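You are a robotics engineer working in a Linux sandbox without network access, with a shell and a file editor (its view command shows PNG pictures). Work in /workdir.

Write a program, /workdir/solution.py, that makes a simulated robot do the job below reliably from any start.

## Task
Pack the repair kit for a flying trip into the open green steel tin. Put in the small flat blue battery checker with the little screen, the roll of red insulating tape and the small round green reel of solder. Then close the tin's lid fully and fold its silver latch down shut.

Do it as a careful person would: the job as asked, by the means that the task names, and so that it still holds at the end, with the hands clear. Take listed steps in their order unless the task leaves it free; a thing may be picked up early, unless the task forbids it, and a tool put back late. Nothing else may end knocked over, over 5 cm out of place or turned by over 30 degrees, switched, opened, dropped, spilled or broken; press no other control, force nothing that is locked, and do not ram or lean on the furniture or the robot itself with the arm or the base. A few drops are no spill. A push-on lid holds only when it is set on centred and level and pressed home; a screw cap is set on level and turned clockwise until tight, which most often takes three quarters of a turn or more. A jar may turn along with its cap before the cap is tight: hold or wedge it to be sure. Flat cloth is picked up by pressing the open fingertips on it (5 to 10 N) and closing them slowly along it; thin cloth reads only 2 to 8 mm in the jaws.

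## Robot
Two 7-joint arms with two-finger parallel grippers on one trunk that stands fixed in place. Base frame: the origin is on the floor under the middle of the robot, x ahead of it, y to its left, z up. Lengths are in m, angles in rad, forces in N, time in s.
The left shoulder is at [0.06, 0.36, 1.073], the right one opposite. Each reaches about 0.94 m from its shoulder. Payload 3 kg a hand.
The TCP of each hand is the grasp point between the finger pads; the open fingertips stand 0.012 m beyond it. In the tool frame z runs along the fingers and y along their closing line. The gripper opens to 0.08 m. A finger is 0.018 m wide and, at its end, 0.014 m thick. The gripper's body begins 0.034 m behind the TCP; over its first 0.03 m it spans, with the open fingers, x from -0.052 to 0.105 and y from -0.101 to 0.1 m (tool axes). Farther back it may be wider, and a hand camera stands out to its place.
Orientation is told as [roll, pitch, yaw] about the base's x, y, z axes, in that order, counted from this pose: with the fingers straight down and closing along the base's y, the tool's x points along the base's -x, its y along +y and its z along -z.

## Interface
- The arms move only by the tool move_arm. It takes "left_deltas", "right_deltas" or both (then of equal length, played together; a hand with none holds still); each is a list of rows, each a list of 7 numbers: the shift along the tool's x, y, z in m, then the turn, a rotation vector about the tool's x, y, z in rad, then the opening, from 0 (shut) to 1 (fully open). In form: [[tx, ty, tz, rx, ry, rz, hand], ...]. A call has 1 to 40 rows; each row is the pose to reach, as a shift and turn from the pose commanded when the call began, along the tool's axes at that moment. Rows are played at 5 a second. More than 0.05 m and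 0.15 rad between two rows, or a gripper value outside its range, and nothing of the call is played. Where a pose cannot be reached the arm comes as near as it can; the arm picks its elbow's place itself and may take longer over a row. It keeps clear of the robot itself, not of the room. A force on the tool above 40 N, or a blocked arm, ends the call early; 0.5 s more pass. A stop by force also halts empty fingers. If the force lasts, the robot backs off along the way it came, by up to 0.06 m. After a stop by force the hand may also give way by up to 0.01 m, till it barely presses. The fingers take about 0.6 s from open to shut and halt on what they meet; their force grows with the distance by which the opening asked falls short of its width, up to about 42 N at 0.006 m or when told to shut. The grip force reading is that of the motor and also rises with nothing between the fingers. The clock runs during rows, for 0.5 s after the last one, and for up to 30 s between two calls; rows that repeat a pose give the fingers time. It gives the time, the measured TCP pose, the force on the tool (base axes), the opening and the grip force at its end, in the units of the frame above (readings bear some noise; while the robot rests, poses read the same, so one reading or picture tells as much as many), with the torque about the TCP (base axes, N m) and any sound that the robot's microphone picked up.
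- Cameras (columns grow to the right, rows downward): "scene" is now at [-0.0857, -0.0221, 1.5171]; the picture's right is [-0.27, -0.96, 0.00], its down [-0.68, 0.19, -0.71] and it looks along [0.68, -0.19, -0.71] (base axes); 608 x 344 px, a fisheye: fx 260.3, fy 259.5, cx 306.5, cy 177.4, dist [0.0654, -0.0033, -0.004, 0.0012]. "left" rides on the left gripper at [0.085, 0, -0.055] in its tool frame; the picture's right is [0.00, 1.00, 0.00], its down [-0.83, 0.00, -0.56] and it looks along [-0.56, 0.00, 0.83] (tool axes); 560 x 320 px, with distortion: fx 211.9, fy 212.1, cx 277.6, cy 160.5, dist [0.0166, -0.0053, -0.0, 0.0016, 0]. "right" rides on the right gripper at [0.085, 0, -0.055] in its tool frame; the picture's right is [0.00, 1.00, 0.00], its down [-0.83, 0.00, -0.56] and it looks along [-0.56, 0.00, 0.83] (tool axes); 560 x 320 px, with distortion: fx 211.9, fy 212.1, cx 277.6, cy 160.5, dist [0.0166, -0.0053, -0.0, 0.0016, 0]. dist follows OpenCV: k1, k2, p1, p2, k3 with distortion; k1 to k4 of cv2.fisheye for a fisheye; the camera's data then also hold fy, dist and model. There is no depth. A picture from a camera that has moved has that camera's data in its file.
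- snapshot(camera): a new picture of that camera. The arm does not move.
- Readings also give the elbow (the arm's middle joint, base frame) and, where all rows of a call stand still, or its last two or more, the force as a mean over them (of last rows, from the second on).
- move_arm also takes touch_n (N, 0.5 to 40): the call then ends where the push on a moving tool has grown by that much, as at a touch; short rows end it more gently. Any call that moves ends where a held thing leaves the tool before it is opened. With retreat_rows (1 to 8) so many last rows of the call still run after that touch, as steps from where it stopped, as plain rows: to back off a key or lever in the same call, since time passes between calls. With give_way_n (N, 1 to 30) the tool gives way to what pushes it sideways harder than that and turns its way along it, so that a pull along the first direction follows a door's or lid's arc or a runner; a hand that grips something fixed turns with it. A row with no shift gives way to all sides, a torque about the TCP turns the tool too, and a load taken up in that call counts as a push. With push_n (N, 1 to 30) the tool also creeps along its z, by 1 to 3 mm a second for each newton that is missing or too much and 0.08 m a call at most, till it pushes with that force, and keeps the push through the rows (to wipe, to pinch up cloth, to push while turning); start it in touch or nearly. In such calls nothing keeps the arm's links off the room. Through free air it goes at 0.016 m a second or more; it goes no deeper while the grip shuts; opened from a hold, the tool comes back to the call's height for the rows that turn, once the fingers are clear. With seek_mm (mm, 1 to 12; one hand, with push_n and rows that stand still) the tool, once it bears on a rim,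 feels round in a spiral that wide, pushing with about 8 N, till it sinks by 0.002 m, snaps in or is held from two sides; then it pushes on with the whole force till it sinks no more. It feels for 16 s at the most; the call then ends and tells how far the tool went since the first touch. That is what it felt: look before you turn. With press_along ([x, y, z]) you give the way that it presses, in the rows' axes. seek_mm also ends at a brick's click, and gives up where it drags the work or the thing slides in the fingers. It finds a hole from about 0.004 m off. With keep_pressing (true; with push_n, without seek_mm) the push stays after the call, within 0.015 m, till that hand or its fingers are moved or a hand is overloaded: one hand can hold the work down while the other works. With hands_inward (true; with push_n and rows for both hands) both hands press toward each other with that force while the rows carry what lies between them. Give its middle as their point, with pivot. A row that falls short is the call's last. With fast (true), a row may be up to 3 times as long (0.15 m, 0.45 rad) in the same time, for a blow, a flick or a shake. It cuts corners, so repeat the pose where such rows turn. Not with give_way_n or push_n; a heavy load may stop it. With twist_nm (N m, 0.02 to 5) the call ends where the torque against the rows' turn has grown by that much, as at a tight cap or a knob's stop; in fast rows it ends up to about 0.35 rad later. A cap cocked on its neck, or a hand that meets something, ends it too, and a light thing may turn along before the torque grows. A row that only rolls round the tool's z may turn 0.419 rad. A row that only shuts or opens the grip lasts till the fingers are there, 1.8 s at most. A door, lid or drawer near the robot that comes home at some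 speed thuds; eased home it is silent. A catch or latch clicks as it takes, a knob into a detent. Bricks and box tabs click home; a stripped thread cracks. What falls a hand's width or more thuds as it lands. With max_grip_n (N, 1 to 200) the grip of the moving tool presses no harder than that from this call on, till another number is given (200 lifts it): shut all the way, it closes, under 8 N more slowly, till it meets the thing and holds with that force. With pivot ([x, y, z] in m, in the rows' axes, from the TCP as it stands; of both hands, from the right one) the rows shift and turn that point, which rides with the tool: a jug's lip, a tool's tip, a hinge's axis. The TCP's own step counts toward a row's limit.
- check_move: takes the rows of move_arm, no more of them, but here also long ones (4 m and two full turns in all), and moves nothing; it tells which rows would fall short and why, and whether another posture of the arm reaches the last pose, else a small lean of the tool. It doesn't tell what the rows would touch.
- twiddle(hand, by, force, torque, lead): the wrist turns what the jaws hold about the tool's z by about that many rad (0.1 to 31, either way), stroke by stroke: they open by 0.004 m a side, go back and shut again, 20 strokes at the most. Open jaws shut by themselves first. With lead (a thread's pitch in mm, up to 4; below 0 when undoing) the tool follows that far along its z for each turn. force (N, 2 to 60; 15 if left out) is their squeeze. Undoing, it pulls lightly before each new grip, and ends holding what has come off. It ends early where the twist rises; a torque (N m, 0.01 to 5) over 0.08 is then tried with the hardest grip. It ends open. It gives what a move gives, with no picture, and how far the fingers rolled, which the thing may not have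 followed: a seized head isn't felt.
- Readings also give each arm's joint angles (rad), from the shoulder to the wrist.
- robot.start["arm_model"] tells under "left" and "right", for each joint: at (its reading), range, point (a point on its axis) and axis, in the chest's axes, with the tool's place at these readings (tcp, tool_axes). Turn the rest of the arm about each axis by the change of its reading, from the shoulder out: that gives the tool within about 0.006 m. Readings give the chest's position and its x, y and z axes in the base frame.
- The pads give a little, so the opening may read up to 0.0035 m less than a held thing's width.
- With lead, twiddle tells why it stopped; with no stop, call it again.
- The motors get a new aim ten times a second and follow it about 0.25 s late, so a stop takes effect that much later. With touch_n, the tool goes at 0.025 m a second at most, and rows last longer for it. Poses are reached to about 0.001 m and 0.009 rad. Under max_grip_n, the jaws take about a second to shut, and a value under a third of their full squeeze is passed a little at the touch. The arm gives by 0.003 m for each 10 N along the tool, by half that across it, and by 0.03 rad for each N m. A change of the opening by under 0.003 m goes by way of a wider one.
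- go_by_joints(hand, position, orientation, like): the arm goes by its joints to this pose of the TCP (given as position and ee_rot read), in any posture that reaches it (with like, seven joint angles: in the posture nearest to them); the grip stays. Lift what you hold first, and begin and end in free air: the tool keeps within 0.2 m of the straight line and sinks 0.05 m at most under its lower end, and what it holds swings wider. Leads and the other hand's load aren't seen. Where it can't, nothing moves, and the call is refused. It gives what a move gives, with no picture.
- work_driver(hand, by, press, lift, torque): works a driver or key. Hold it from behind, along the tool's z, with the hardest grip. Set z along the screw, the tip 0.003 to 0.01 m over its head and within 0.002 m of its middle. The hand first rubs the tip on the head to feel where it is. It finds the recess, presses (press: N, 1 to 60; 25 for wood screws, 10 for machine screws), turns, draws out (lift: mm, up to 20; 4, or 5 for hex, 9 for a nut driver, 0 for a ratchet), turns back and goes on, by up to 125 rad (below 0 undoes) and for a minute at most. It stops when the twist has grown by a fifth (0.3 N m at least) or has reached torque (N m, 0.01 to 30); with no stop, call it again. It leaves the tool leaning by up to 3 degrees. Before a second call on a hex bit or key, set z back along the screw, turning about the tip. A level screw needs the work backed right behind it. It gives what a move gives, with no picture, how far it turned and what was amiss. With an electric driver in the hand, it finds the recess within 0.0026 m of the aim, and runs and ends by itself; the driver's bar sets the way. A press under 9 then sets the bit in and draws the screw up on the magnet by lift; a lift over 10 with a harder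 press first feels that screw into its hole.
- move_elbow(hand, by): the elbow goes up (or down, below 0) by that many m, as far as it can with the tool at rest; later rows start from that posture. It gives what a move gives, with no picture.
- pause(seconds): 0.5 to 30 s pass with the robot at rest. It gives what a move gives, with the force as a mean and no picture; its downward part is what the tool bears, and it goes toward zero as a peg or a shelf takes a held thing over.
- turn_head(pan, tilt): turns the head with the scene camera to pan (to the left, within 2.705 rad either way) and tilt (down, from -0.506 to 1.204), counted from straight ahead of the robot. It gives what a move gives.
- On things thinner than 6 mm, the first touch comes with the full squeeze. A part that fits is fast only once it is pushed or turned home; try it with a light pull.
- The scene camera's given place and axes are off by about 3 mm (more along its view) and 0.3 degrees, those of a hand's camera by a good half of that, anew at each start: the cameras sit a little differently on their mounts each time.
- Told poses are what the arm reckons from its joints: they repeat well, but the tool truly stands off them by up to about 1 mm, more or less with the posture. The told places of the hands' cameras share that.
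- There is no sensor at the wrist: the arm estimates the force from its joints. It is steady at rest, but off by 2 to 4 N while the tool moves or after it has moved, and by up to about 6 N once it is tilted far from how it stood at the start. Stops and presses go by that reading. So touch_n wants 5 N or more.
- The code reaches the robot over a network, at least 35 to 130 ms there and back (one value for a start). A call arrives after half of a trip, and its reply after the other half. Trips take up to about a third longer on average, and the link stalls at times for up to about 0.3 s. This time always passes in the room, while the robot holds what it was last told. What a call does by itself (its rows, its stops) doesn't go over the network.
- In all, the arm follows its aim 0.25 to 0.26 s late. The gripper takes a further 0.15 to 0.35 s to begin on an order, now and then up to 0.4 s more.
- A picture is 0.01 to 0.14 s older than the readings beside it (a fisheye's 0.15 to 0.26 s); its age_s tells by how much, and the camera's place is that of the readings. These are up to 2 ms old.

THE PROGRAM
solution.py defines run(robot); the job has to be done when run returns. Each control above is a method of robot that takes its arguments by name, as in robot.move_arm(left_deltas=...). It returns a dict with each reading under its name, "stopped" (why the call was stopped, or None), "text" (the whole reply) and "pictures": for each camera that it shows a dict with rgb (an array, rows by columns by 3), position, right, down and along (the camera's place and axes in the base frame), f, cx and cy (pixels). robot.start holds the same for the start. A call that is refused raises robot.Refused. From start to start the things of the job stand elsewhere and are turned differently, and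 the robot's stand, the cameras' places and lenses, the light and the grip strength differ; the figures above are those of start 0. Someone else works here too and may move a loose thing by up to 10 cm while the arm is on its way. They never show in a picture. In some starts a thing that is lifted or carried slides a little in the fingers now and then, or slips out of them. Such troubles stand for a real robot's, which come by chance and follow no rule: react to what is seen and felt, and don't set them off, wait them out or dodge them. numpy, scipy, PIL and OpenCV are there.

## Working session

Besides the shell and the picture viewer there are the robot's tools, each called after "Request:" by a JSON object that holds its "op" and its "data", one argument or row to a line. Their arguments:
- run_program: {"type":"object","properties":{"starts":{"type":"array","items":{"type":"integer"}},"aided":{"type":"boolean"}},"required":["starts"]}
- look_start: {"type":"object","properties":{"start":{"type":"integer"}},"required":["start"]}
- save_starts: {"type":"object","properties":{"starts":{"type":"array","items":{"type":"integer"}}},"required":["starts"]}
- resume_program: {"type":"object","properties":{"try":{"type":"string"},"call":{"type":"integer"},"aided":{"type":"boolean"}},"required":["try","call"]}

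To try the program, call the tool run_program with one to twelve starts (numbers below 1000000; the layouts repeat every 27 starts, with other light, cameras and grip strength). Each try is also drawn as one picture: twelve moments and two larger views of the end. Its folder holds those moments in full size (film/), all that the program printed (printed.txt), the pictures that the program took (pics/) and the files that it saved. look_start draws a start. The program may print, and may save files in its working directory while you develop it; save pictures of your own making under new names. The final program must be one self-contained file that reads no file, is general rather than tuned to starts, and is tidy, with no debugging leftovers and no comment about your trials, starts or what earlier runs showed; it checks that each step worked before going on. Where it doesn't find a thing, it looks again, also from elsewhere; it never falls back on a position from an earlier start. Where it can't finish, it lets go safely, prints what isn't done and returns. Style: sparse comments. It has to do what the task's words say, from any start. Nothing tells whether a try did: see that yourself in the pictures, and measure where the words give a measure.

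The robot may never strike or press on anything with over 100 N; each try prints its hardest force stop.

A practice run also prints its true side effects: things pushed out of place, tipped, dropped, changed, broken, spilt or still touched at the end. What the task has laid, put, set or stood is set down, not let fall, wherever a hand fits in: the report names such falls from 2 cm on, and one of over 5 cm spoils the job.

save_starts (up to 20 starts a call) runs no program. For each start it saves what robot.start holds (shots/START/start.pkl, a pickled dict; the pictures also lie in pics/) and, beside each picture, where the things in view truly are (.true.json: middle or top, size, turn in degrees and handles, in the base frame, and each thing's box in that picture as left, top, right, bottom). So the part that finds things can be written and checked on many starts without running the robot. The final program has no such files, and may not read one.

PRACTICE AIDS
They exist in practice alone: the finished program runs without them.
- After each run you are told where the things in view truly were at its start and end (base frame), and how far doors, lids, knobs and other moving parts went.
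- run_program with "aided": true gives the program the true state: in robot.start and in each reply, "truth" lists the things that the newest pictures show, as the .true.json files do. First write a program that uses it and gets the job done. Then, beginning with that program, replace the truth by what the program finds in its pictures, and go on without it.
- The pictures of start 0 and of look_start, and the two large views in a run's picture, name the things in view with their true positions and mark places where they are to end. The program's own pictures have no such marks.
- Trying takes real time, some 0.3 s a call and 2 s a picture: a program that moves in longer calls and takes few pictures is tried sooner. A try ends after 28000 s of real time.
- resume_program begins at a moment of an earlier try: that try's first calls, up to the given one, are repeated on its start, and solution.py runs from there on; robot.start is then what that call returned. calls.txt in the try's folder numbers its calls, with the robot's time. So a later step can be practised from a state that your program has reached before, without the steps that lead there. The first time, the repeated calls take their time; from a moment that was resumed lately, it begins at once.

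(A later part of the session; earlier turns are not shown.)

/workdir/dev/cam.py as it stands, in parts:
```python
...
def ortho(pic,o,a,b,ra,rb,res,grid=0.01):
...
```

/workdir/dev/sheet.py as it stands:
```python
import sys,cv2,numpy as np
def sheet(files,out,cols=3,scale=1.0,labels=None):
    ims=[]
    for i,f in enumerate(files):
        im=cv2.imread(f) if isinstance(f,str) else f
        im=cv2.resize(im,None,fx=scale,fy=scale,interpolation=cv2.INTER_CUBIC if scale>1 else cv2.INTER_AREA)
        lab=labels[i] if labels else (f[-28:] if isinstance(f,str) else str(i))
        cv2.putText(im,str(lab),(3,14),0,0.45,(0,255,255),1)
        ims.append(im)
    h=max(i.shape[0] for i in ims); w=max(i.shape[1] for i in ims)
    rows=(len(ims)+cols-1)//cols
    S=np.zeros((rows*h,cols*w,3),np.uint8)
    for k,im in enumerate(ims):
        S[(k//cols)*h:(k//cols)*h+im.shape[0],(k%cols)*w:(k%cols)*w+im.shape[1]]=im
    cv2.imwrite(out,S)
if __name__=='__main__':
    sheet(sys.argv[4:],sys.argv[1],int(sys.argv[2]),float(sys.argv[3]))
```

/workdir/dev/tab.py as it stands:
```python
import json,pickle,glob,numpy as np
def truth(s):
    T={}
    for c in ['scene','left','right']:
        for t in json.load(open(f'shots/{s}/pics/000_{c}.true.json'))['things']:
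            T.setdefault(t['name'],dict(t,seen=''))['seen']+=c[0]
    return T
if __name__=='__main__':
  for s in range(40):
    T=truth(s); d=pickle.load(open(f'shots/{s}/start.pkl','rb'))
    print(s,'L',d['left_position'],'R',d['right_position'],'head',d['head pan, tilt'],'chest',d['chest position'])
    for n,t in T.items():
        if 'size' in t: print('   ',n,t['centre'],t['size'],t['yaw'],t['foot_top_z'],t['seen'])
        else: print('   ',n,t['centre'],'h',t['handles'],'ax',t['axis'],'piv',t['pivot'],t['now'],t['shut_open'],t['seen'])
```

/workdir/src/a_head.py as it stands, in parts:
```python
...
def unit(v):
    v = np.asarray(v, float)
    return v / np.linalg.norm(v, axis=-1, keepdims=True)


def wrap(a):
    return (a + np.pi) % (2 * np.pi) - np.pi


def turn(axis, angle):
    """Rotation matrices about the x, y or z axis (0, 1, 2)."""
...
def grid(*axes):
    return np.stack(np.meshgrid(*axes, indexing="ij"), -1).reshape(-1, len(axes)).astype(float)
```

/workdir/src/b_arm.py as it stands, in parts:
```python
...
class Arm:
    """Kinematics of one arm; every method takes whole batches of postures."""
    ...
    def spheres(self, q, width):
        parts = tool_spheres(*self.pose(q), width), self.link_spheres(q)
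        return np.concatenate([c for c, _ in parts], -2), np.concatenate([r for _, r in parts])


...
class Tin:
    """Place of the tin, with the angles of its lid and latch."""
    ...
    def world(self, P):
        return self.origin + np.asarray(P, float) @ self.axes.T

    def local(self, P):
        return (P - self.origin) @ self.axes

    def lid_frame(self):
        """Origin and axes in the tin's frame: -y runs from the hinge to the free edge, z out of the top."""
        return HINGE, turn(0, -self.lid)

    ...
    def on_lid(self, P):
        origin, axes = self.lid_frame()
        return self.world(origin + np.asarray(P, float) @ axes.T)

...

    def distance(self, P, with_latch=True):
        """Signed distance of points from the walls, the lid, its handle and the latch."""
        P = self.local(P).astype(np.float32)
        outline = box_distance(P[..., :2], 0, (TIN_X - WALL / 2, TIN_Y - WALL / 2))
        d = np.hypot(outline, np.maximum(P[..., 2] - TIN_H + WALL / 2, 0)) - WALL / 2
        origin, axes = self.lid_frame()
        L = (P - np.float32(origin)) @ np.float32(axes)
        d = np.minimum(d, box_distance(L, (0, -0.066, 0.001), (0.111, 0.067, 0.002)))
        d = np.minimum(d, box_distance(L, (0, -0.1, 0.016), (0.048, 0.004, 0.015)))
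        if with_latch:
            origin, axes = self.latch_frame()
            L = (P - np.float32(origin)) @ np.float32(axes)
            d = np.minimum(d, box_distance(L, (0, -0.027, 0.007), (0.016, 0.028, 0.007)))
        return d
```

View /tmp/s1.png

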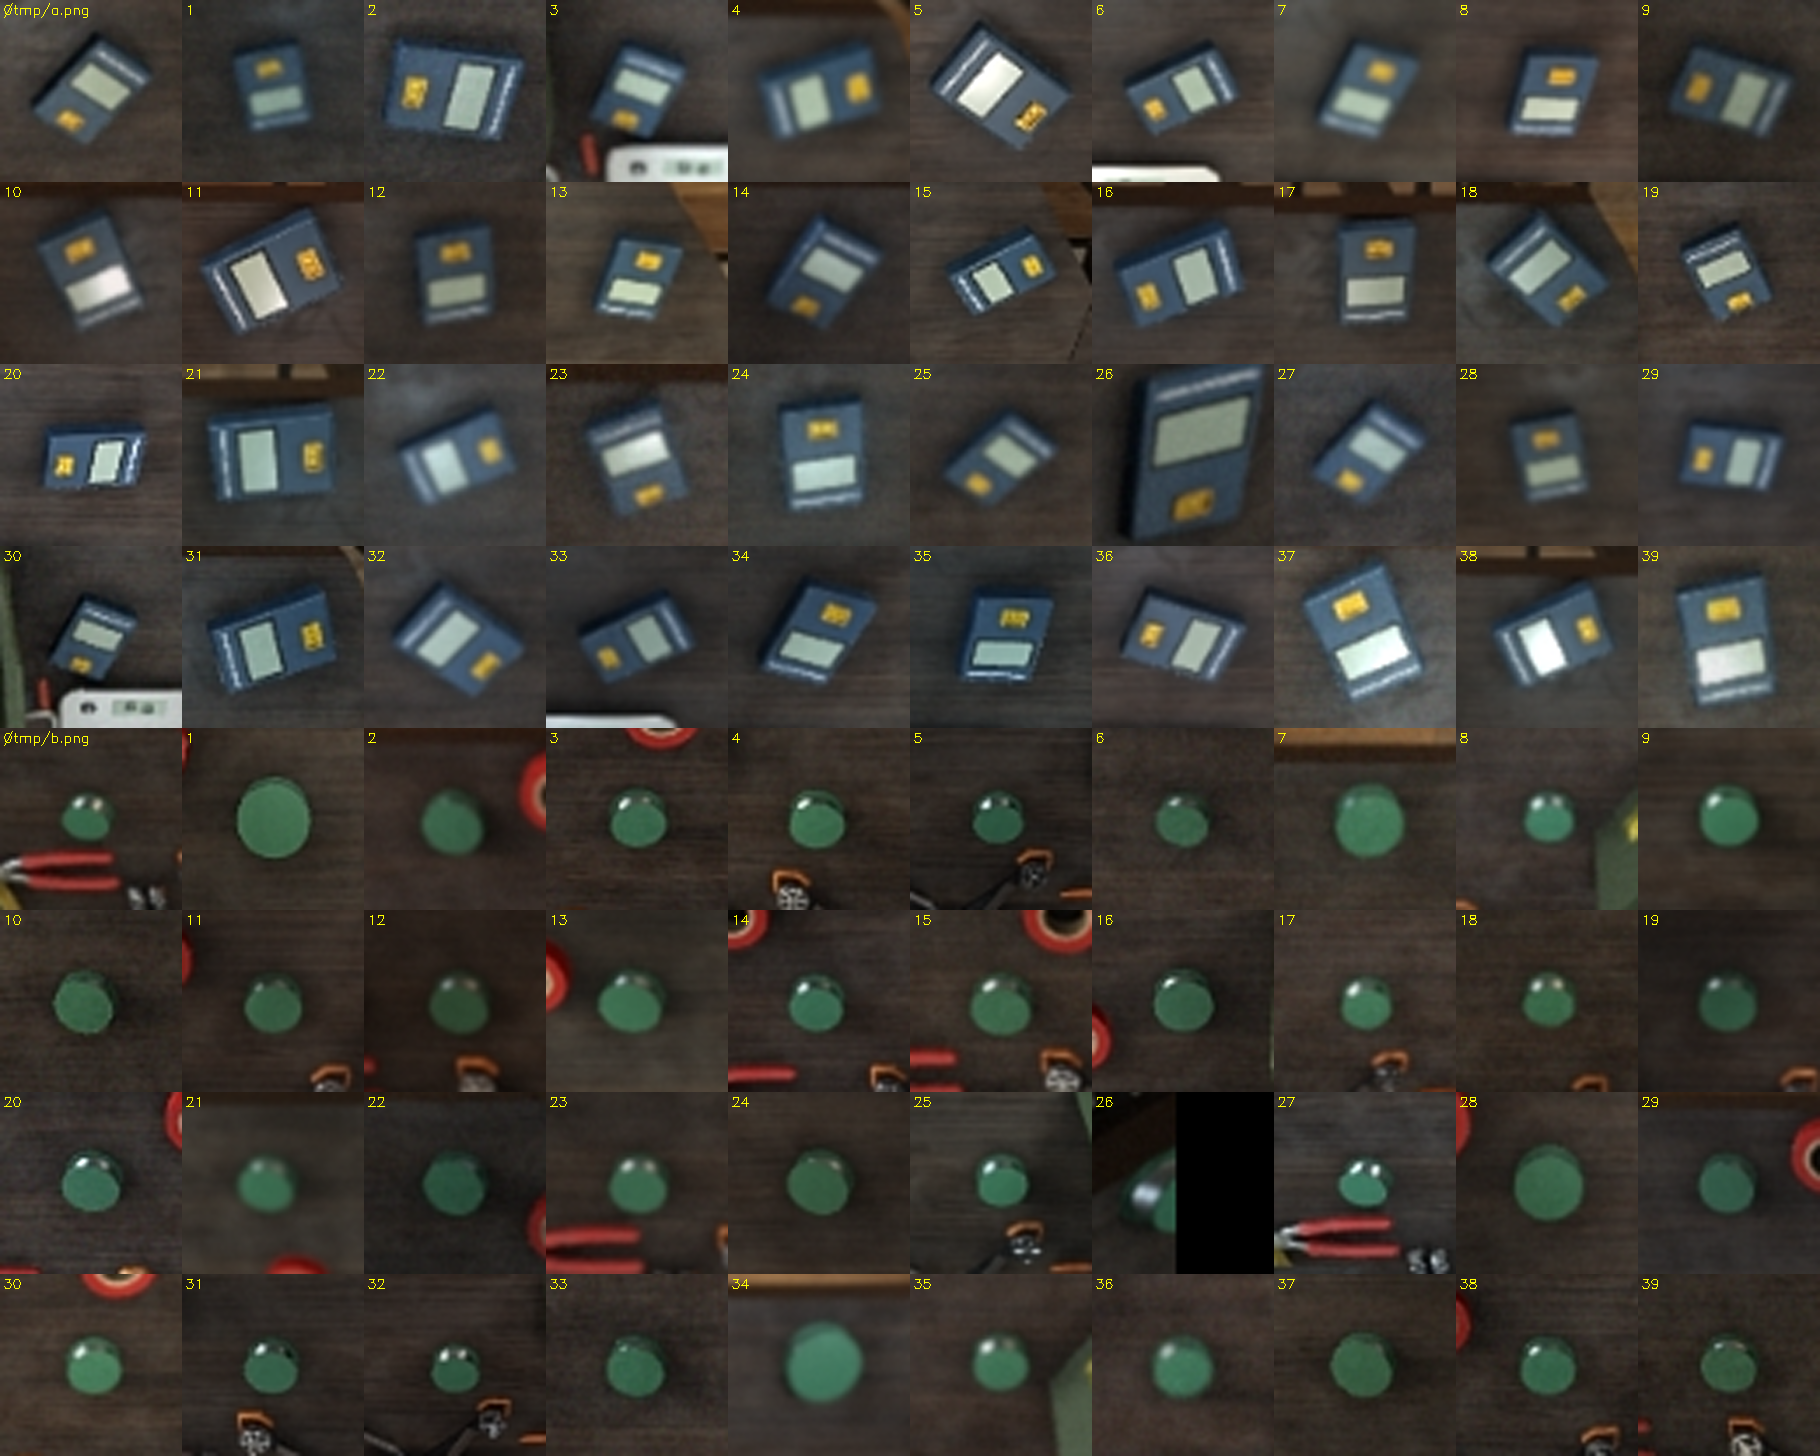

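View /tmp/s2.png

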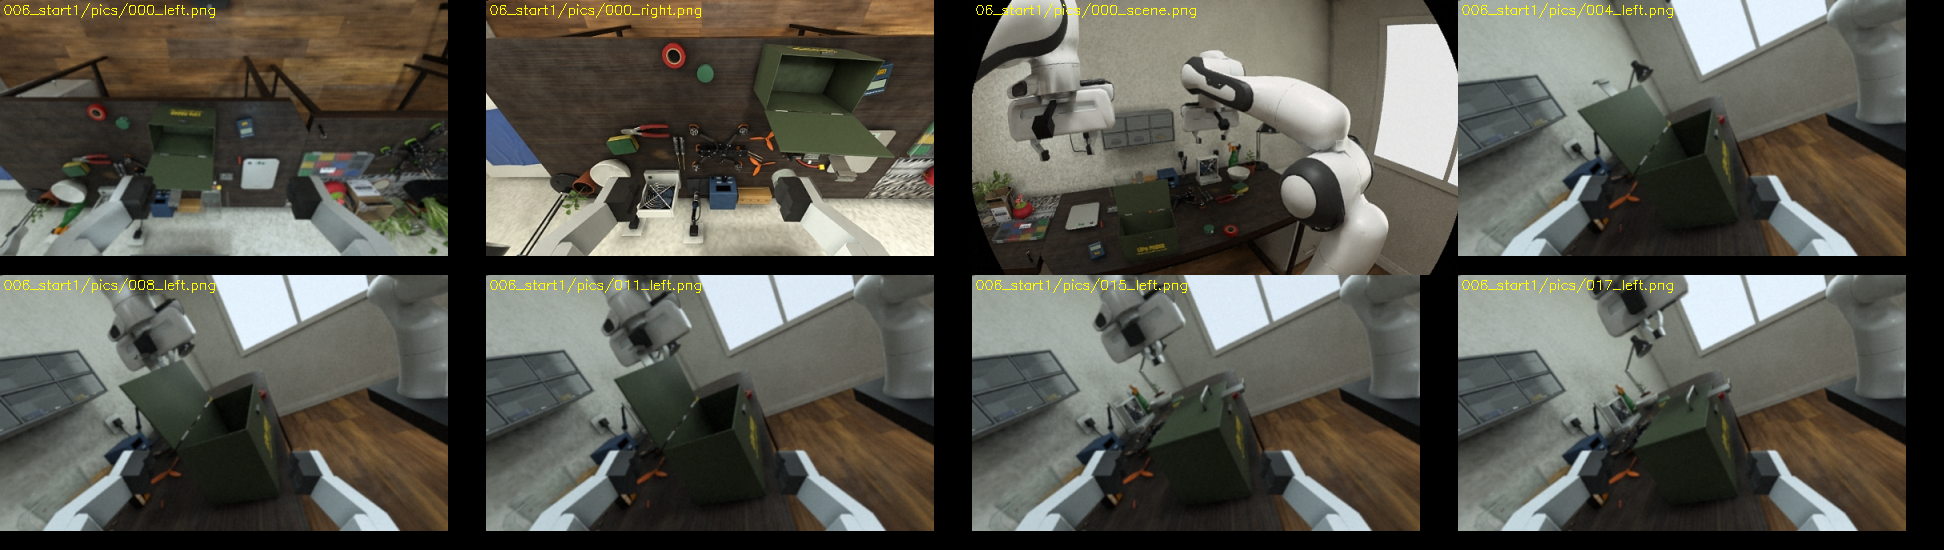

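```bash
cd /workdir; cat > /tmp/m.py <<'E'
import sys,pickle; sys.path.insert(0,'dev')
import numpy as np,cv2
from cam import *
from sheet import sheet
from tab import truth
D=[(pickle.load(open(f'shots/{s}/start.pkl','rb')),truth(s)) for s in range(40)]
ims=[];labs=[]
for name,c,zs in (('pack checker','left',(.916,.920,.924,.927)),('insulating tape','right',(.919,)),('solder reel','right',(.922,))):
  for z in zs:
    acc=[]
    for st,T in D:
        t=T[name]; y=np.radians(t['yaw']); a=np.array([np.cos(y),np.sin(y),0]); b=np.array([-np.sin(y),np.cos(y),0])
        acc.append(ortho(st['pictures'][c],[*t['centre'][:2],z],a,b,(-.06,.06),(-.06,.06),.0002,0).astype(float))
    im=np.clip(np.median(acc,0)*1.3,0,255).astype(np.uint8)
    for k in range(0,600,50): cv2.line(im,(k,0),(k,600),(0,0,160 if k!=300 else 255),1); cv2.line(im,(0,k),(600,k),(0,0,160 if k!=300 else 255),1)
    ims.append(im); labs.append(f'{name} {z}')
sheet(ims,'/tmp/s1.png',3,1,labs)
E
python3 /tmp/m.py
```

```text
(no output)
```

View /tmp/s1.png

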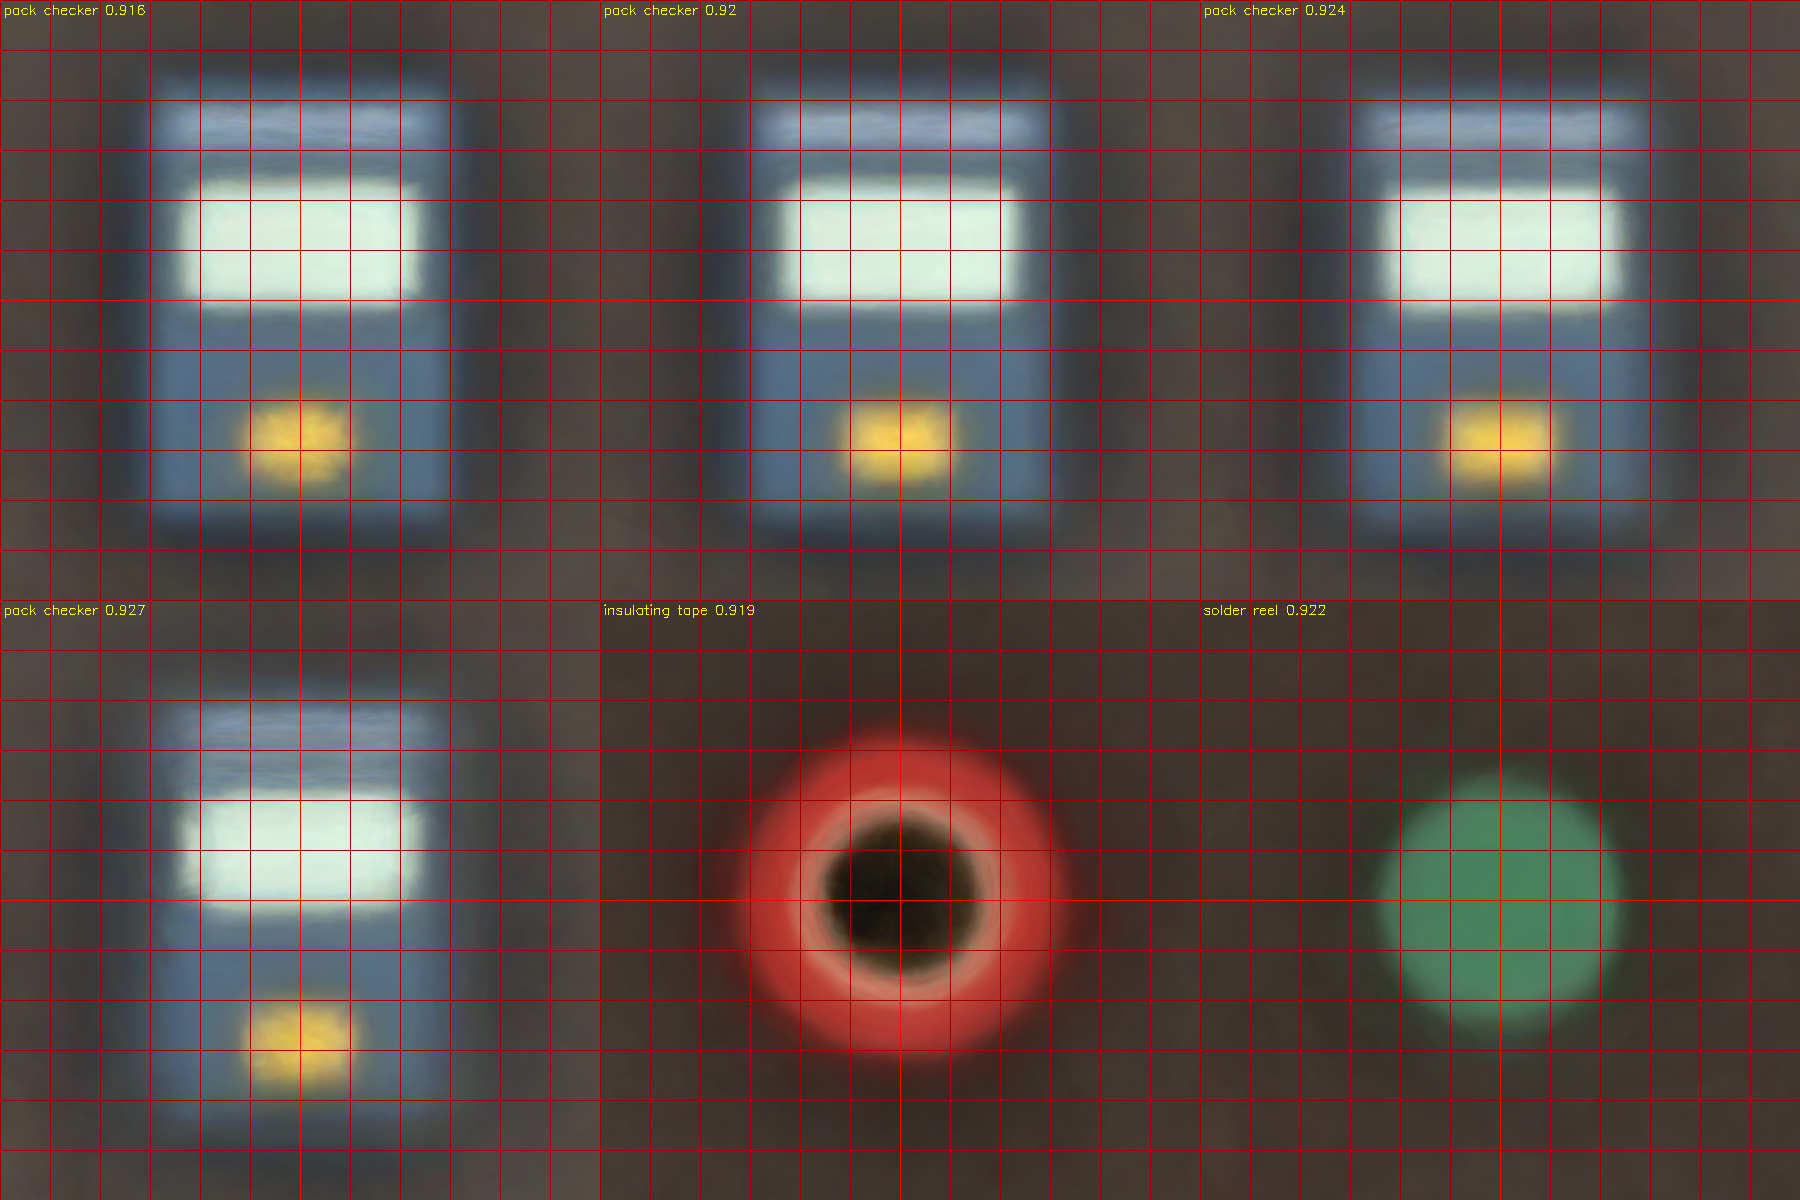

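```bash
cd /workdir
python3 - <<'E'
import re
p='src/b_arm.py'; s=open(p).read()
s=s.replace('''    def distance(self, P, with_latch=True):''','''    def hides(self, eye, P):
        """Whether a wall or the lid stands between the eye and the points."""
        eye, P = self.local(eye), self.local(P)
        origin, axes = self.lid_frame()
        box, lid = ((0, 0, TIN_H / 2), (TIN_X, TIN_Y, TIN_H / 2)), ((0, -0.066, 0), (TIN_X, 0.07, 1))
        plates = [(eye, P, k, side * box[1][k], *box) for k in (0, 1) for side in (-1, 1)]
        plates.append(((eye - origin) @ axes, (P - origin) @ axes, 2, 0, *lid))
        hidden = False
        for a, b, k, level, middle, half in plates:
            t = ((level - a[..., k]) / (b[..., k] - a[..., k] + 1e-12))[..., None]
            within = np.abs(a + t * (b - a) - middle) < np.add(half, 0.003)
            hidden = hidden | (within & (t > 0) & (t < 1)).all(-1)
        return hidden

    def holds(self, P):
        return bool((np.abs(self.local(P)[:2]) < (TIN_X, TIN_Y)).all())

    def distance(self, P, with_latch=True):''')
open(p,'w').write(s)
E
cat > src/d_see.py <<'E'


# ---------------------------------------------------------------- seeing

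BENCH_TINT = np.array([0.14, -0.13])


def ramp(v, low, high):
    return np.clip((v - low) / (high - low), 0, 1)


def chroma(rgb):
    rgb = np.maximum(rgb, 0) + 4
    return np.log(rgb[..., (0, 2)] / rgb[..., 1:2])


def likeness(kind, tone):
    """How well colours, as log red/green and blue/green against the bench's, suit a kind of thing."""
    a, b = tone[..., 0], tone[..., 1]
    green = -(a + b) / 2
    if kind == "tin":
        return ramp(green, 0.05, 0.16) * ramp(a, 0.06, -0.08)
    if kind == "reel":
        return ramp(green, 0.12, 0.25) * ramp(b - a, 0.1, 0.3)
    if kind == "tape":
        return ramp(a, 0.3, 0.55) * ramp(b, -0.5, -0.3)
    if kind == "port":
        return ramp(b, -0.2, -0.5) * ramp(a, 0.5, 0.3)
    return ramp(b - a, 0.25, 0.45) * ramp(b, 0.03, 0.12)


class View:
    """One picture with its camera, and which of its pixels the robot itself covers."""

    def __init__(self, picture, spheres, tint):
        self.eye = np.array(picture["position"], float)
        self.axes = np.array([picture[key] for key in ("right", "down", "along")], float).T
        self.focal = np.array([picture["f"], picture.get("fy", picture["f"])])
        self.middle = np.array([picture["cx"], picture["cy"]])
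        self.dist = np.array(picture.get("dist", np.zeros(5)), float)
        self.fisheye = picture.get("model") == "fisheye"
        self.rgb = np.asarray(picture["rgb"], np.float32)
        self.rays = self._rays()
        self.covered = self._covered(*spheres)
        smooth = cv2.GaussianBlur(self.rgb, (0, 0), 0.8)
        self.light, tone = smooth.mean(-1), chroma(smooth)
        self.tint, self.bench_light = self._bench_colour(tone, tint)
        self.tone = tone - self.tint
        self.green = likeness("tin", self.tone)[..., None].astype(np.float32)

    def _rays(self):
        height, width = self.rgb.shape[:2]
        lens = np.array([[self.focal[0], 0, self.middle[0]], [0, self.focal[1], self.middle[1]], [0, 0, 1]])
        pixels = grid(np.arange(height), np.arange(width))[:, None, ::-1].copy()
        flat = (cv2.fisheye if self.fisheye else cv2).undistortPoints(pixels, lens, self.dist).reshape(height, width, 2)
        return (unit(np.dstack([flat, np.ones((height, width))])) @ self.axes.T).astype(np.float32)

    def _covered(self, centres, radii):
        far = np.linalg.norm(centres - self.eye, axis=-1)
        apart = far > radii + 0.035
        cone = np.cos(np.arcsin(radii[apart] / far[apart]) + 0.012)
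        coarse = (self.rays[::4, ::4] @ unit(centres[apart] - self.eye).T > cone).any(-1)
        covered = cv2.resize(coarse.astype(np.uint8), self.rgb.shape[1::-1], interpolation=cv2.INTER_NEAREST) > 0
        return covered | (self.rays @ self.axes[:, 2] < np.cos(rad(62)))

    def _bench_colour(self, tone, tint):
        """The commonest dark colour near the last known one."""
        dark = (self.light > 15) & (self.light < 95) & ~self.covered
        tones, lights, found = tone[dark][::5], self.light[dark][::5], tint
        for _ in range(6):
            weights = np.exp(-((tones - found) ** 2).sum(-1) / (2 * 0.05 ** 2))
            if weights.sum() < 600:
                return tint, 50.0
            found = weights @ tones / weights.sum()
        return found, weights @ lights / weights.sum()

    def pixels(self, P):
        x, y, z = np.moveaxis((P - self.eye) @ self.axes, -1, 0)
        k, r = self.dist, np.hypot(x, y) + 1e-9
        if self.fisheye:
            t = np.arctan2(r, z)
            r_out = t * np.polyval([*k[::-1], 1], t * t)
        else:
            t = np.minimum(r / np.maximum(z, 1e-6), 2.0)
            r_out = t * np.polyval([k[4], k[1], k[0], 1], t * t)
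        return self.middle + self.focal * np.stack([x, y], -1) * (r_out / r)[..., None]

    def sample(self, image, P, tin=None):
        """The image's values at these points, and which of the points can be seen."""
        uv = np.round(self.pixels(P)).astype(int)
        u, v = np.moveaxis(np.clip(uv, 0, np.array(self.light.shape[::-1]) - 1), -1, 0)
        seen = (u == uv[..., 0]) & (v == uv[..., 1]) & ~self.covered[v, u]
        return image[v, u], seen & ~tin.hides(self.eye, P) if tin else seen

    def outside(self, rays, corners):
        """The angle by which rays miss a convex body; below zero where they meet it."""
        d = (corners - self.eye) @ self.axes
        d[:, 2] = np.maximum(d[:, 2], 0.005)
        hull = d[cv2.convexHull((d[:, :2] / d[:, 2:]).astype(np.float32), returnPoints=False)[:, 0]]
        sides = unit(np.cross(np.roll(hull, -1, 0), hull)) @ self.axes.T
        return (sides.astype(np.float32) @ rays.T).max(0)


class Patch:
    """The pixels of a view on and round a model, about a cell apart."""

    def __init__(self, view, image, bodies, cell, margin, tin=None):
        self.view = view
        corners = np.vstack(bodies)
        self.far = np.linalg.norm(corners.mean(0) - view.eye)
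        stride = max(1, int(cell * view.focal[0] / self.far))
        self.soft = (0.35 + 0.25 * stride) / view.focal[0]
        if stride > 1:
            image = cv2.GaussianBlur(image, (0, 0), 0.4 * stride).reshape(image.shape)
        rays = view.rays[::stride, ::stride].reshape(-1, 3)
        toward = unit(corners - view.eye)
        axis = unit(toward.mean(0))
        near = np.flatnonzero(rays @ axis > np.cos(np.arccos((toward @ axis).min()) + margin / self.far))
        near = near[np.min([view.outside(rays[near], body) for body in bodies], 0) < margin / self.far]
        keep = ~view.covered[::stride, ::stride].ravel()[near]
        if tin:
            keep &= ~tin.hides(view.eye, view.eye + rays[near] * (corners[:, 2].mean() - view.eye[2]) / rays[near, 2:])
        self.share = keep.mean() * view.sample(view.light, corners)[1].mean() if len(near) else 0.0
        self.rays = rays[near[keep]]
        self.values = image[::stride, ::stride].reshape(len(rays), -1)[near[keep]]

    def layers(self, parts):
        """How much of each pixel shows the background and each of the parts, painted in order."""
        layers, rest = [], 1.0
        for corners in parts[::-1]:
            cover = 0.5 - 0.5 * np.tanh(self.view.outside(self.rays, corners) / (2 * self.soft))
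            layers.append(cover * rest)
            rest = rest * (1 - cover)
        return np.stack([rest] + layers[::-1], -1)

    def paint(self, parts, colours=None):
        """The parts' colours that match the picture best, what is left over, and a weight for each pixel."""
        layers, weights = self.layers(parts), np.ones(len(self.rays))
        fixed = colours is not None
        tolerance = 0.5 if fixed else 0.5 * self.view.bench_light
        for _ in range(1 if fixed else 3):
            if not fixed:
                A = layers.T * weights
                colours = np.linalg.solve(A @ layers + 0.1 * np.eye(len(A)), A @ self.values + 0.1 * self.values.mean(0))
            rest = self.values - layers @ colours
            weights = 1 / (1 + (rest ** 2).mean(-1) / tolerance ** 2)
        return colours, rest, weights / tolerance ** 2


def align(patches, model, place, steps, rounds, colours=None):
    """Move a model's place, in the coordinates with a step other than zero, till it matches the patches."""
    free = np.diag(steps)[np.flatnonzero(steps)]
    for _ in range(rounds):
        parts, nudged = model(place), [model(place + 0.3 * step) for step in free]
        H, g = 0.3 * np.eye(len(free)), np.zeros(len(free))
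        for patch in patches:
            paints, rest, weights = patch.paint(parts, colours)
            J = np.stack([patch.layers(other) @ paints - patch.values + rest for other in nudged]) / 0.3
            weighted = (J * weights[:, None]).reshape(len(free), -1)
            H += weighted @ J.reshape(len(free), -1).T
            g += weighted @ rest.ravel()
        move = 1.5 * np.linalg.solve(H, g)
        place = place + move / max(1, np.abs(move).max() / 6) @ free
        if np.abs(move).max() < 0.05:
            break
    return place


def block(x, y, z):
    return grid(x, y, z)


def drum(radius, heights):
    ring = 1.006 * radius * turn(2, np.arange(16) * np.pi / 8)[:, :, 0]
    return np.vstack([ring + z * EZ for z in heights])


# Each thing's whole body first, then its top and what is on that.
LOOKS = {
    "checker": [block((-0.031, 0.031), (-0.044, 0.044), (0, 0.019)), block((-0.031, 0.031), (-0.044, 0.044), [0.019]),
                block((-0.026, 0.026), (-0.039, -0.031), [0.019]), block((-0.024, 0.024), (-0.024, 0.002), [0.02]),
                block((-0.0105, 0.0105), (0.021, 0.035), (0.02, 0.026))],
    "tape": [drum(0.031, (0, 0.019)), drum(0.031, [0.019]), drum(0.021, [0.019]), drum(0.016, [0.019])],
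    "reel": [drum(0.024, (0, 0.022)), drum(0.024, [0.022])],
}
TIN_BODY = block((-TIN_X, TIN_X), (-TIN_Y, TIN_Y), (0, TIN_H))
TIN_LID = block((-TIN_X, TIN_X), (-0.132, 0), (-0.001, 0.002))
TIN_COLOURS = np.array([[0.0], [1.0], [1.0]])
CELL = 0.01
MAP = grid(np.arange(-0.1, 1.1, CELL), np.arange(-1.1, 1.1, CELL)).reshape(120, -1, 2)
IN_REACH = (np.hypot(MAP[..., 0] - 0.06, np.abs(MAP[..., 1]) - 0.36) < 0.95) & (np.hypot(*MAP.T).T > 0.3)


def plane(z):
    return np.dstack([MAP, np.full(MAP.shape[:2], z)])


def peaks(views, kind, z, radius, count, tin=None):
    """The places on a level plane round which the views show most of a colour."""
    total, weight = 0.0, 1e-6
    for view in views:
        image = cv2.GaussianBlur(likeness(kind, view.tone).astype(np.float32), (0, 0), 1.0)
        values, seen = view.sample(image, plane(z), tin)
        total, weight = total + values * seen, weight + seen
    score = ndimage.gaussian_filter(total / weight, 0.6 * radius / CELL) * IN_REACH
    top = (score == ndimage.maximum_filter(score, int(2 * radius / CELL) + 1)) & (score > 0.08)
    return MAP[top][np.argsort(-score[top])[:count]]


def tin_model(place):
    tin = Tin(*place)
    return [tin.world(TIN_BODY), tin.on_lid(TIN_LID)]


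def tin_patches(views, place, cell, margin):
    patches = [Patch(view, view.green, tin_model(place), cell, margin) for view in views]
    return [patch for patch in patches if len(patch.rays) > 60]


def tin_match(patches, place):
    """The overlap of the model's outline with what is green."""
    both = either = 1e-6
    for patch in patches:
        model = patch.layers(tin_model(place)) @ TIN_COLOURS
        both, either = both + np.minimum(model, patch.values).sum(), either + np.maximum(model, patch.values).sum()
    return both / either if patches else 0.0


def fit_tin(views, place, level=False, swing=False):
    """The place (x, y, z, yaw, lid angle) that suits the views best near the one given, and the match."""
    steps = np.array([0.002, 0.002, 0.002 * level, 0.02, 0.03 * swing])
    for cell, margin in ((0.01, 0.04), (0.005, 0.02), (0.003, 0.012)):
        patches = tin_patches(views, place, cell, margin)
        place = align(patches, tin_model, place, steps * cell / 0.005, 8, TIN_COLOURS)
    return place, tin_match(patches, place)


def find_tin(views, bench, lid=LID_OPEN):
    found = []
    for x, y in peaks(views, "tin", bench + 0.08, 0.07, 3):
        starts = [np.array([x, y, bench, yaw, lid]) for yaw in rad(np.arange(0, 360, 20))]
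        patches = tin_patches(views, starts[0] * [1, 1, 1, 1, 0], 0.018, 0.2)
        for start in starts:
            place = align(patches, tin_model, start, np.array([0.007, 0.007, 0, 0.05, 0]), 6, TIN_COLOURS)
            found.append((tin_match(patches, place), place))
        if max(match for match, _ in found) > 0.7:
            break
    best = sorted(found, key=lambda pair: -pair[0])[:3]
    return max((fit_tin(views, place, level=len(views) > 1) for _, place in best), key=lambda pair: pair[1],
               default=(None, 0.0))


def thing_model(name):
    return lambda place: [place[:3] + part @ turn(2, place[3]).T for part in LOOKS[name]]


def thing_patches(views, name, place, tin, cell, margin):
    patches = [Patch(view, view.rgb, thing_model(name)(place)[:1], cell, margin, tin) for view in views]
    return [patch for patch in patches if patch.share > 0.45 and len(patch.rays) > 40]


def thing_match(patches, name, place):
    """How well shape and colours in the patches suit the thing, from 0 to 1."""
    total, weight = 0.0, 0.15
    for patch in patches:
        colours, rest, _ = patch.paint(thing_model(name)(place))
        limit = 2 * patch.view.bench_light
        spread = np.clip(patch.values - patch.values.mean(0), -limit, limit)
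        explained = 1 - (np.clip(rest, -limit, limit) ** 2).sum() / (spread ** 2).sum()
        tone, light = chroma(colours) - patch.view.tint, colours.mean(-1)
        suits = likeness(name, tone[2]) * (1 - likeness(name, tone[0]))
        if name == "checker":
            marks = likeness("port", tone[5]) * ramp(light[4] / max(light[2], 1), 1.15, 1.5)
            suits = max(0.6 * suits, marks * ramp(tone[2, 1] - tone[2, 0], 0.1, 0.3))
        if name == "tape":
            suits *= ramp(colours[4, 0] / max(colours[2, 0], 1), 0.9, 0.7)
        total += patch.share / patch.far * suits * ramp(explained, 0.2, 0.85)
        weight += patch.share / patch.far
    return total / weight


def fit_thing(views, name, place, tin, yaws=(0,)):
    """The place (x, y, z, yaw) of a thing near the one given, and the match."""
    model, steps = thing_model(name), np.array([0.002, 0.002, 0, 0.05 * (name == "checker")])
    patches = thing_patches(views, name, place, tin, 0.005, 0.028)
    tried = [align(patches, model, place + [0, 0, 0, yaw], steps, 8) for yaw in yaws]
    place = min(tried, key=lambda p: sum((patch.paint(model(p))[1] ** 2).sum() for patch in patches))
    patches = thing_patches(views, name, place, tin, 0.002, 0.012)
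    place = align(patches, model, place, steps / 2, 6)
    return place, thing_match(patches, name, place)


def find_thing(views, name, z, tin, near=None, within=0.0):
    """The best place for a thing that rests at height z, and its match."""
    spots = peaks(views, name, z + 0.015, 0.03, 30, tin)
    if near is not None:
        spots = spots[np.linalg.norm(spots - near[:2], axis=-1) < within]
    yaws = rad(np.arange(0, 360, 45)) if name == "checker" else (0,)
    best = None, 0.0
    for x, y in spots[:8]:
        best = max(best, fit_thing(views, name, np.array([x, y, z, 0.0]), tin, yaws), key=lambda pair: pair[1])
        if best[1] > 0.85:
            break
    return best
E
cat > dev/see_test.py <<'E'
import sys,time,pickle; sys.path.insert(0,'dev')
exec(''.join(open(f'src/{f}.py').read() for f in('a_head','b_arm','c_plan','d_see')))
from tab import truth
NAMES={'checker':'pack checker','tape':'insulating tape','reel':'solder reel'}
def start_views(s):
    st=pickle.load(open(f'shots/{s}/start.pkl','rb')); arms={h:Arm(h,st) for h in HANDS}
    sp=[arms[h].spheres(np.array(st[h+'_joint angles']),0.08) for h in HANDS]
    sp=np.vstack([c for c,_ in sp]),np.concatenate([r for _,r in sp])
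    return [View(st['pictures'][c],sp,BENCH_TINT) for c in('scene','left','right')]
if __name__=='__main__':
  for s in map(int,sys.argv[1:] or range(40)):
    t0=time.time(); T=truth(s); views=start_views(s); t1=time.time()
    t=T['steel battery tin']; c=np.array([*t['centre'][:2],0.9])+turn(2,rad(t['yaw']))@[0,0.003,0]
    place,m=find_tin(views,0.9); t2=time.time()
    out=f"{s:2d} tin {((place[:3]-c)*1000).round(1)} {np.degrees(wrap(place[3]-rad(t['yaw']))):+.1f} m={m:.2f}"
    tin=Tin(*place)
    for n,k in NAMES.items():
        p,m=find_thing(views,n,place[2],tin)
        out+=f" | {n} "+(f"{((p[:2]-T[k]['centre'][:2])*1000).round(0)} m={m:.2f}" if p is not None else 'none')
        if n=='checker' and p is not None: out+=f" {np.degrees(wrap(p[3]-rad(T[k]['yaw']))):+.0f}"
    print(out,f'{t1-t0:.1f} {t2-t1:.1f} {time.time()-t2:.1f}',flush=True)
E
export OMP_NUM_THREADS=1; python3 dev/see_test.py $(seq 0 19) > /tmp/o1 2>&1 & OMP_NUM_THREADS=1 python3 dev/see_test.py $(seq 20 39) > /tmp/o2 2>&1; wait; cat /tmp/o1 /tmp/o2
```

```text
Traceback (most recent call last):
  File "/workdir/dev/see_test.py", line 2, in <module>
    exec(''.join(open(f'src/{f}.py').read() for f in('a_head','b_arm','c_plan','d_see')))
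    ~~~~^^^^^^^^^^^^^^^^^^^^^^^^^^^^^^^^^^^^^^^^^^^^^^^^^^^^^^^^^^^^^^^^^^^^^^^^^^^^^^^^^
  File "<string>", line 836, in <module>
ValueError: cannot reshape array of size 53240 into shape (120,newaxis,2)
Traceback (most recent call last):
  File "/workdir/dev/see_test.py", line 2, in <module>
    exec(''.join(open(f'src/{f}.py').read() for f in('a_head','b_arm','c_plan','d_see')))
    ~~~~^^^^^^^^^^^^^^^^^^^^^^^^^^^^^^^^^^^^^^^^^^^^^^^^^^^^^^^^^^^^^^^^^^^^^^^^^^^^^^^^^
  File "<string>", line 836, in <module>
ValueError: cannot reshape array of size 53240 into shape (120,newaxis,2)
```

```bash
cd /workdir; python3 - <<'E'
p='src/d_see.py'; s=open(p).read()
s=s.replace("MAP = grid(np.arange(-0.1, 1.1, CELL), np.arange(-1.1, 1.1, CELL)).reshape(120, -1, 2)","MAP = CELL * grid(np.arange(-10, 120), np.arange(-120, 120)).reshape(130, 240, 2)")
open(p,'w').write(s)
E
cat > dev/build.sh <<'E'
#!/bin/bash
cd /workdir; cat src/*.py > ${1:-/tmp/all.py}
E
chmod +x dev/build.sh
sed -i "s|^exec(.*|import os; os.system('/workdir/dev/build.sh /tmp/all%d.py'%os.getpid()); exec(compile(open('/tmp/all%d.py'%os.getpid()).read(),'/tmp/all%d.py'%os.getpid(),'exec'))|" dev/see_test.py
export OMP_NUM_THREADS=1; python3 dev/see_test.py $(seq 0 19) > /tmp/o1 2>&1 & OMP_NUM_THREADS=1 python3 dev/see_test.py $(seq 20 39) > /tmp/o2 2>&1; wait; cat /tmp/o1 /tmp/o2
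```

```text
 0 tin [-0.6 -3.1 -0.9] +0.5 m=0.93 | checker [-0. -4.] m=0.63 +0 | tape [-2. -4.] m=0.74 | reel [-3. -4.] m=0.43 0.2 0.4 2.8
 1 tin [-3.4 -0.2  2. ] +0.5 m=0.93 | checker [-21.  -5.] m=0.32 -178 | tape [-4. -1.] m=0.83 | reel [-5. -1.] m=0.80 0.1 0.4 2.2
 2 tin [-1.5 -1.1  1. ] -1.1 m=0.92 | checker [-2. -3.] m=0.70 +1 | tape [ 248. -245.] m=0.00 | reel [-4. -2.] m=0.69 0.1 0.4 3.0
 3 tin [-3.4 -0.9  1.1] -0.3 m=0.91 | checker [-20.   9.] m=0.39 -180 | tape [-2. -0.] m=0.91 | reel [-4. -1.] m=0.59 0.1 0.4 1.5
 4 tin [-2.1 -2.5 -0.1] -0.5 m=0.94 | checker [-1. -2.] m=0.81 +1 | tape [-2. -3.] m=0.94 | reel [-3. -4.] m=0.56 0.1 0.4 1.9
 5 tin [-0.2 -2.3 -1.7] -0.4 m=0.91 | checker [-15. -18.] m=0.39 +180 | tape [-2. -4.] m=0.85 | reel [-3. -4.] m=0.50 0.1 0.4 2.0
 6 tin [-1.5  0.2  0.1] -0.1 m=0.93 | checker [-2. -2.] m=0.77 +0 | tape [-3.  1.] m=0.88 | reel [-2. -0.] m=0.59 0.1 0.4 1.8
 7 tin [-4.  -1.8  1. ] -0.3 m=0.91 | checker [-2.  0.] m=0.76 -0 | tape [-2.  1.] m=0.83 | reel [-4.  0.] m=0.79 0.1 0.5 2.6
 8 tin [-4.3  1.4  4. ] -0.2 m=0.93 | checker [-2. -1.] m=0.80 +1 | tape [-6.  4.] m=0.70 | reel [-7.  1.] m=0.54 0.1 0.4 1.9
 9 tin [-2.8  1.6 -0.9] -0.6 m=0.92 | checker [ -5. -13.] m=0.35 +180 | tape [-3.  5.] m=0.67 | reel [-4. -2.] m=0.57 0.1 0.4 2.7
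10 tin [ 4.3 -1.2 -2.4] -0.7 m=0.91 | checker [-12.  -7.] m=0.18 -175 | tape [ 2. -4.] m=0.66 | reel [ 0. -5.] m=0.58 0.1 0.4 3.0
11 tin [0.5 0.2 0.6] -0.2 m=0.92 | checker [ 0. -1.] m=0.79 +0 | tape none | reel [-2.  1.] m=0.61 0.1 0.5 2.8
12 tin [-2.9 -2.1  4.9] +0.3 m=0.93 | checker [-15.  -5.] m=0.30 -179 | tape [-8.  7.] m=0.75 | reel [-8.  4.] m=0.48 0.1 0.5 3.1
13 tin [ 1.9 -3.2 -2.3] +1.2 m=0.93 | checker [ 5. -0.] m=0.90 -0 | tape [-0. -6.] m=0.85 | reel [ 2. -6.] m=0.64 0.1 0.4 1.2
14 tin [-1.6 -0.8  1.9] +0.7 m=0.94 | checker [-20.   9.] m=0.32 -179 | tape [-1. -1.] m=0.82 | reel [-1. -2.] m=0.58 0.1 0.4 2.5
15 tin [-3.  -1.1  2.8] +0.4 m=0.95 | checker [-4. -2.] m=0.78 +1 | tape [-2. -0.] m=0.92 | reel [-2. -0.] m=0.47 0.1 0.5 2.4
16 tin [-1.6 -2.1  0.9] +0.7 m=0.92 | checker [-0. -3.] m=0.65 +1 | tape [-4.  1.] m=0.72 | reel [-3. -1.] m=0.43 0.2 0.5 1.9
17 tin [ 0.5  3.3 -4.8] +0.9 m=0.89 | checker [-15.   5.] m=0.36 -178 | tape [3. 1.] m=0.92 | reel [1. 1.] m=0.55 0.1 0.4 2.6
18 tin [-3.6  1.2  0.3] +0.5 m=0.92 | checker [-17. -17.] m=0.40 -180 | tape [-3.  2.] m=0.83 | reel [-4.  1.] m=0.46 0.1 0.3 2.0
19 tin [-3.7 -0.9  2.2] -0.6 m=0.91 | checker [-21. -13.] m=0.35 +180 | tape [-4. -2.] m=0.73 | reel [-3. -1.] m=0.54 0.1 0.3 2.5
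20 tin [-6.  -1.5  5.8] -0.4 m=0.92 | checker [-5. -3.] m=0.61 -0 | tape [-7.  2.] m=0.68 | reel [-7.  3.] m=0.39 0.2 0.4 1.9
21 tin [-1.2 -2.2  0.3] -0.9 m=0.92 | checker [-1. -2.] m=0.81 +0 | tape [-3. -3.] m=0.74 | reel [-2. -6.] m=0.63 0.1 0.4 1.5
22 tin [-0.7 -0.8  0.7] -0.7 m=0.92 | checker [ 0. -0.] m=0.74 +1 | tape [-2.  0.] m=0.84 | reel [-4.  0.] m=0.53 0.1 0.4 3.4
23 tin [-4.1 -0.4  1.5] -0.9 m=0.94 | checker [-34. -13.] m=0.27 +178 | tape [-3. -0.] m=0.87 | reel [-4. -0.] m=0.53 0.1 0.5 1.6
24 tin [-2.5 -2.2  0.2] -0.8 m=0.92 | checker [-16.  -2.] m=0.33 -179 | tape [-13.   3.] m=0.14 | reel [-4. -2.] m=0.62 0.1 0.4 2.6
25 tin [-2.5 -2.6  1.4] +0.2 m=0.91 | checker [-0. -3.] m=0.72 -1 | tape [258. -12.] m=0.02 | reel [ 54. 692.] m=0.38 0.1 0.4 2.0
26 tin [-1.9 -1.4  2.9] +0.4 m=0.92 | checker [-3. -0.] m=0.95 +0 | tape [-2. -3.] m=0.69 | reel [-4. -1.] m=0.79 0.1 0.4 2.0
27 tin [-2.5 -0.5  0.8] +0.0 m=0.92 | checker [ 9. -5.] m=0.29 +179 | tape [-4.  1.] m=0.75 | reel [-7.  1.] m=0.42 0.1 0.3 2.2
28 tin [-0.9  0.6 -1.3] +0.1 m=0.93 | checker [227. 439.] m=0.33 -32 | tape [-2. -0.] m=0.84 | reel [-2.  0.] m=0.77 0.2 0.5 2.7
29 tin [-0.3 -0.  -0.2] -1.1 m=0.93 | checker [  0. -11.] m=0.34 +180 | tape none | reel [-2. -2.] m=0.70 0.1 0.4 3.0
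30 tin [-3.1  0.5  2.6] +0.0 m=0.92 | checker [-20.  -9.] m=0.35 -92 | tape [-6.  0.] m=0.67 | reel [-2.  0.] m=0.60 0.1 0.3 2.3
31 tin [ 0.9 -1.1  0.9] -0.2 m=0.92 | checker [ 1. -3.] m=0.69 +0 | tape [169. -48.] m=0.03 | reel [-1. -1.] m=0.49 0.1 0.4 2.4
32 tin [ 1.  -0.9  1.6] -0.5 m=0.94 | checker [-11. -17.] m=0.40 -180 | tape [-2.  2.] m=0.78 | reel [-2. -1.] m=0.34 0.1 0.4 2.1
33 tin [-0.9 -1.9 -1.8] -0.4 m=0.92 | checker [ 0. -1.] m=0.90 +0 | tape [-2. -2.] m=0.90 | reel [-3. -3.] m=0.67 0.1 0.4 1.5
34 tin [-4.  -2.   0.9] -0.7 m=0.93 | checker [-1.  2.] m=0.67 +1 | tape [-6.  2.] m=0.66 | reel [-5. -0.] m=0.78 0.1 0.5 2.0
35 tin [ 0.1  0.  -6.3] -0.1 m=0.92 | checker [5. 4.] m=0.74 +1 | tape [-1. -4.] m=0.69 | reel [-1. -3.] m=0.45 0.1 0.5 2.7
36 tin [-1.8 -0.7 -0.3] -0.1 m=0.94 | checker [ -4. -12.] m=0.37 -179 | tape [-0. -1.] m=0.83 | reel [-2. -3.] m=0.69 0.1 0.4 2.3
37 tin [-2.3 -0.6  1.9] -0.3 m=0.92 | checker [-15.  -6.] m=0.25 -178 | tape [316. 921.] m=0.25 | reel [-7.  0.] m=0.55 0.1 0.4 2.8
38 tin [-0.4  1.1  2.1] -0.4 m=0.92 | checker [0. 3.] m=0.74 +0 | tape [-4.  2.] m=0.57 | reel [-3.  2.] m=0.53 0.1 0.4 2.6
39 tin [1.9 0.4 0.7] +0.1 m=0.92 | checker [-10.  -6.] m=0.23 +179 | tape [-1.  2.] m=0.65 | reel [-4.  2.] m=0.46 0.1 0.4 2.8
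```

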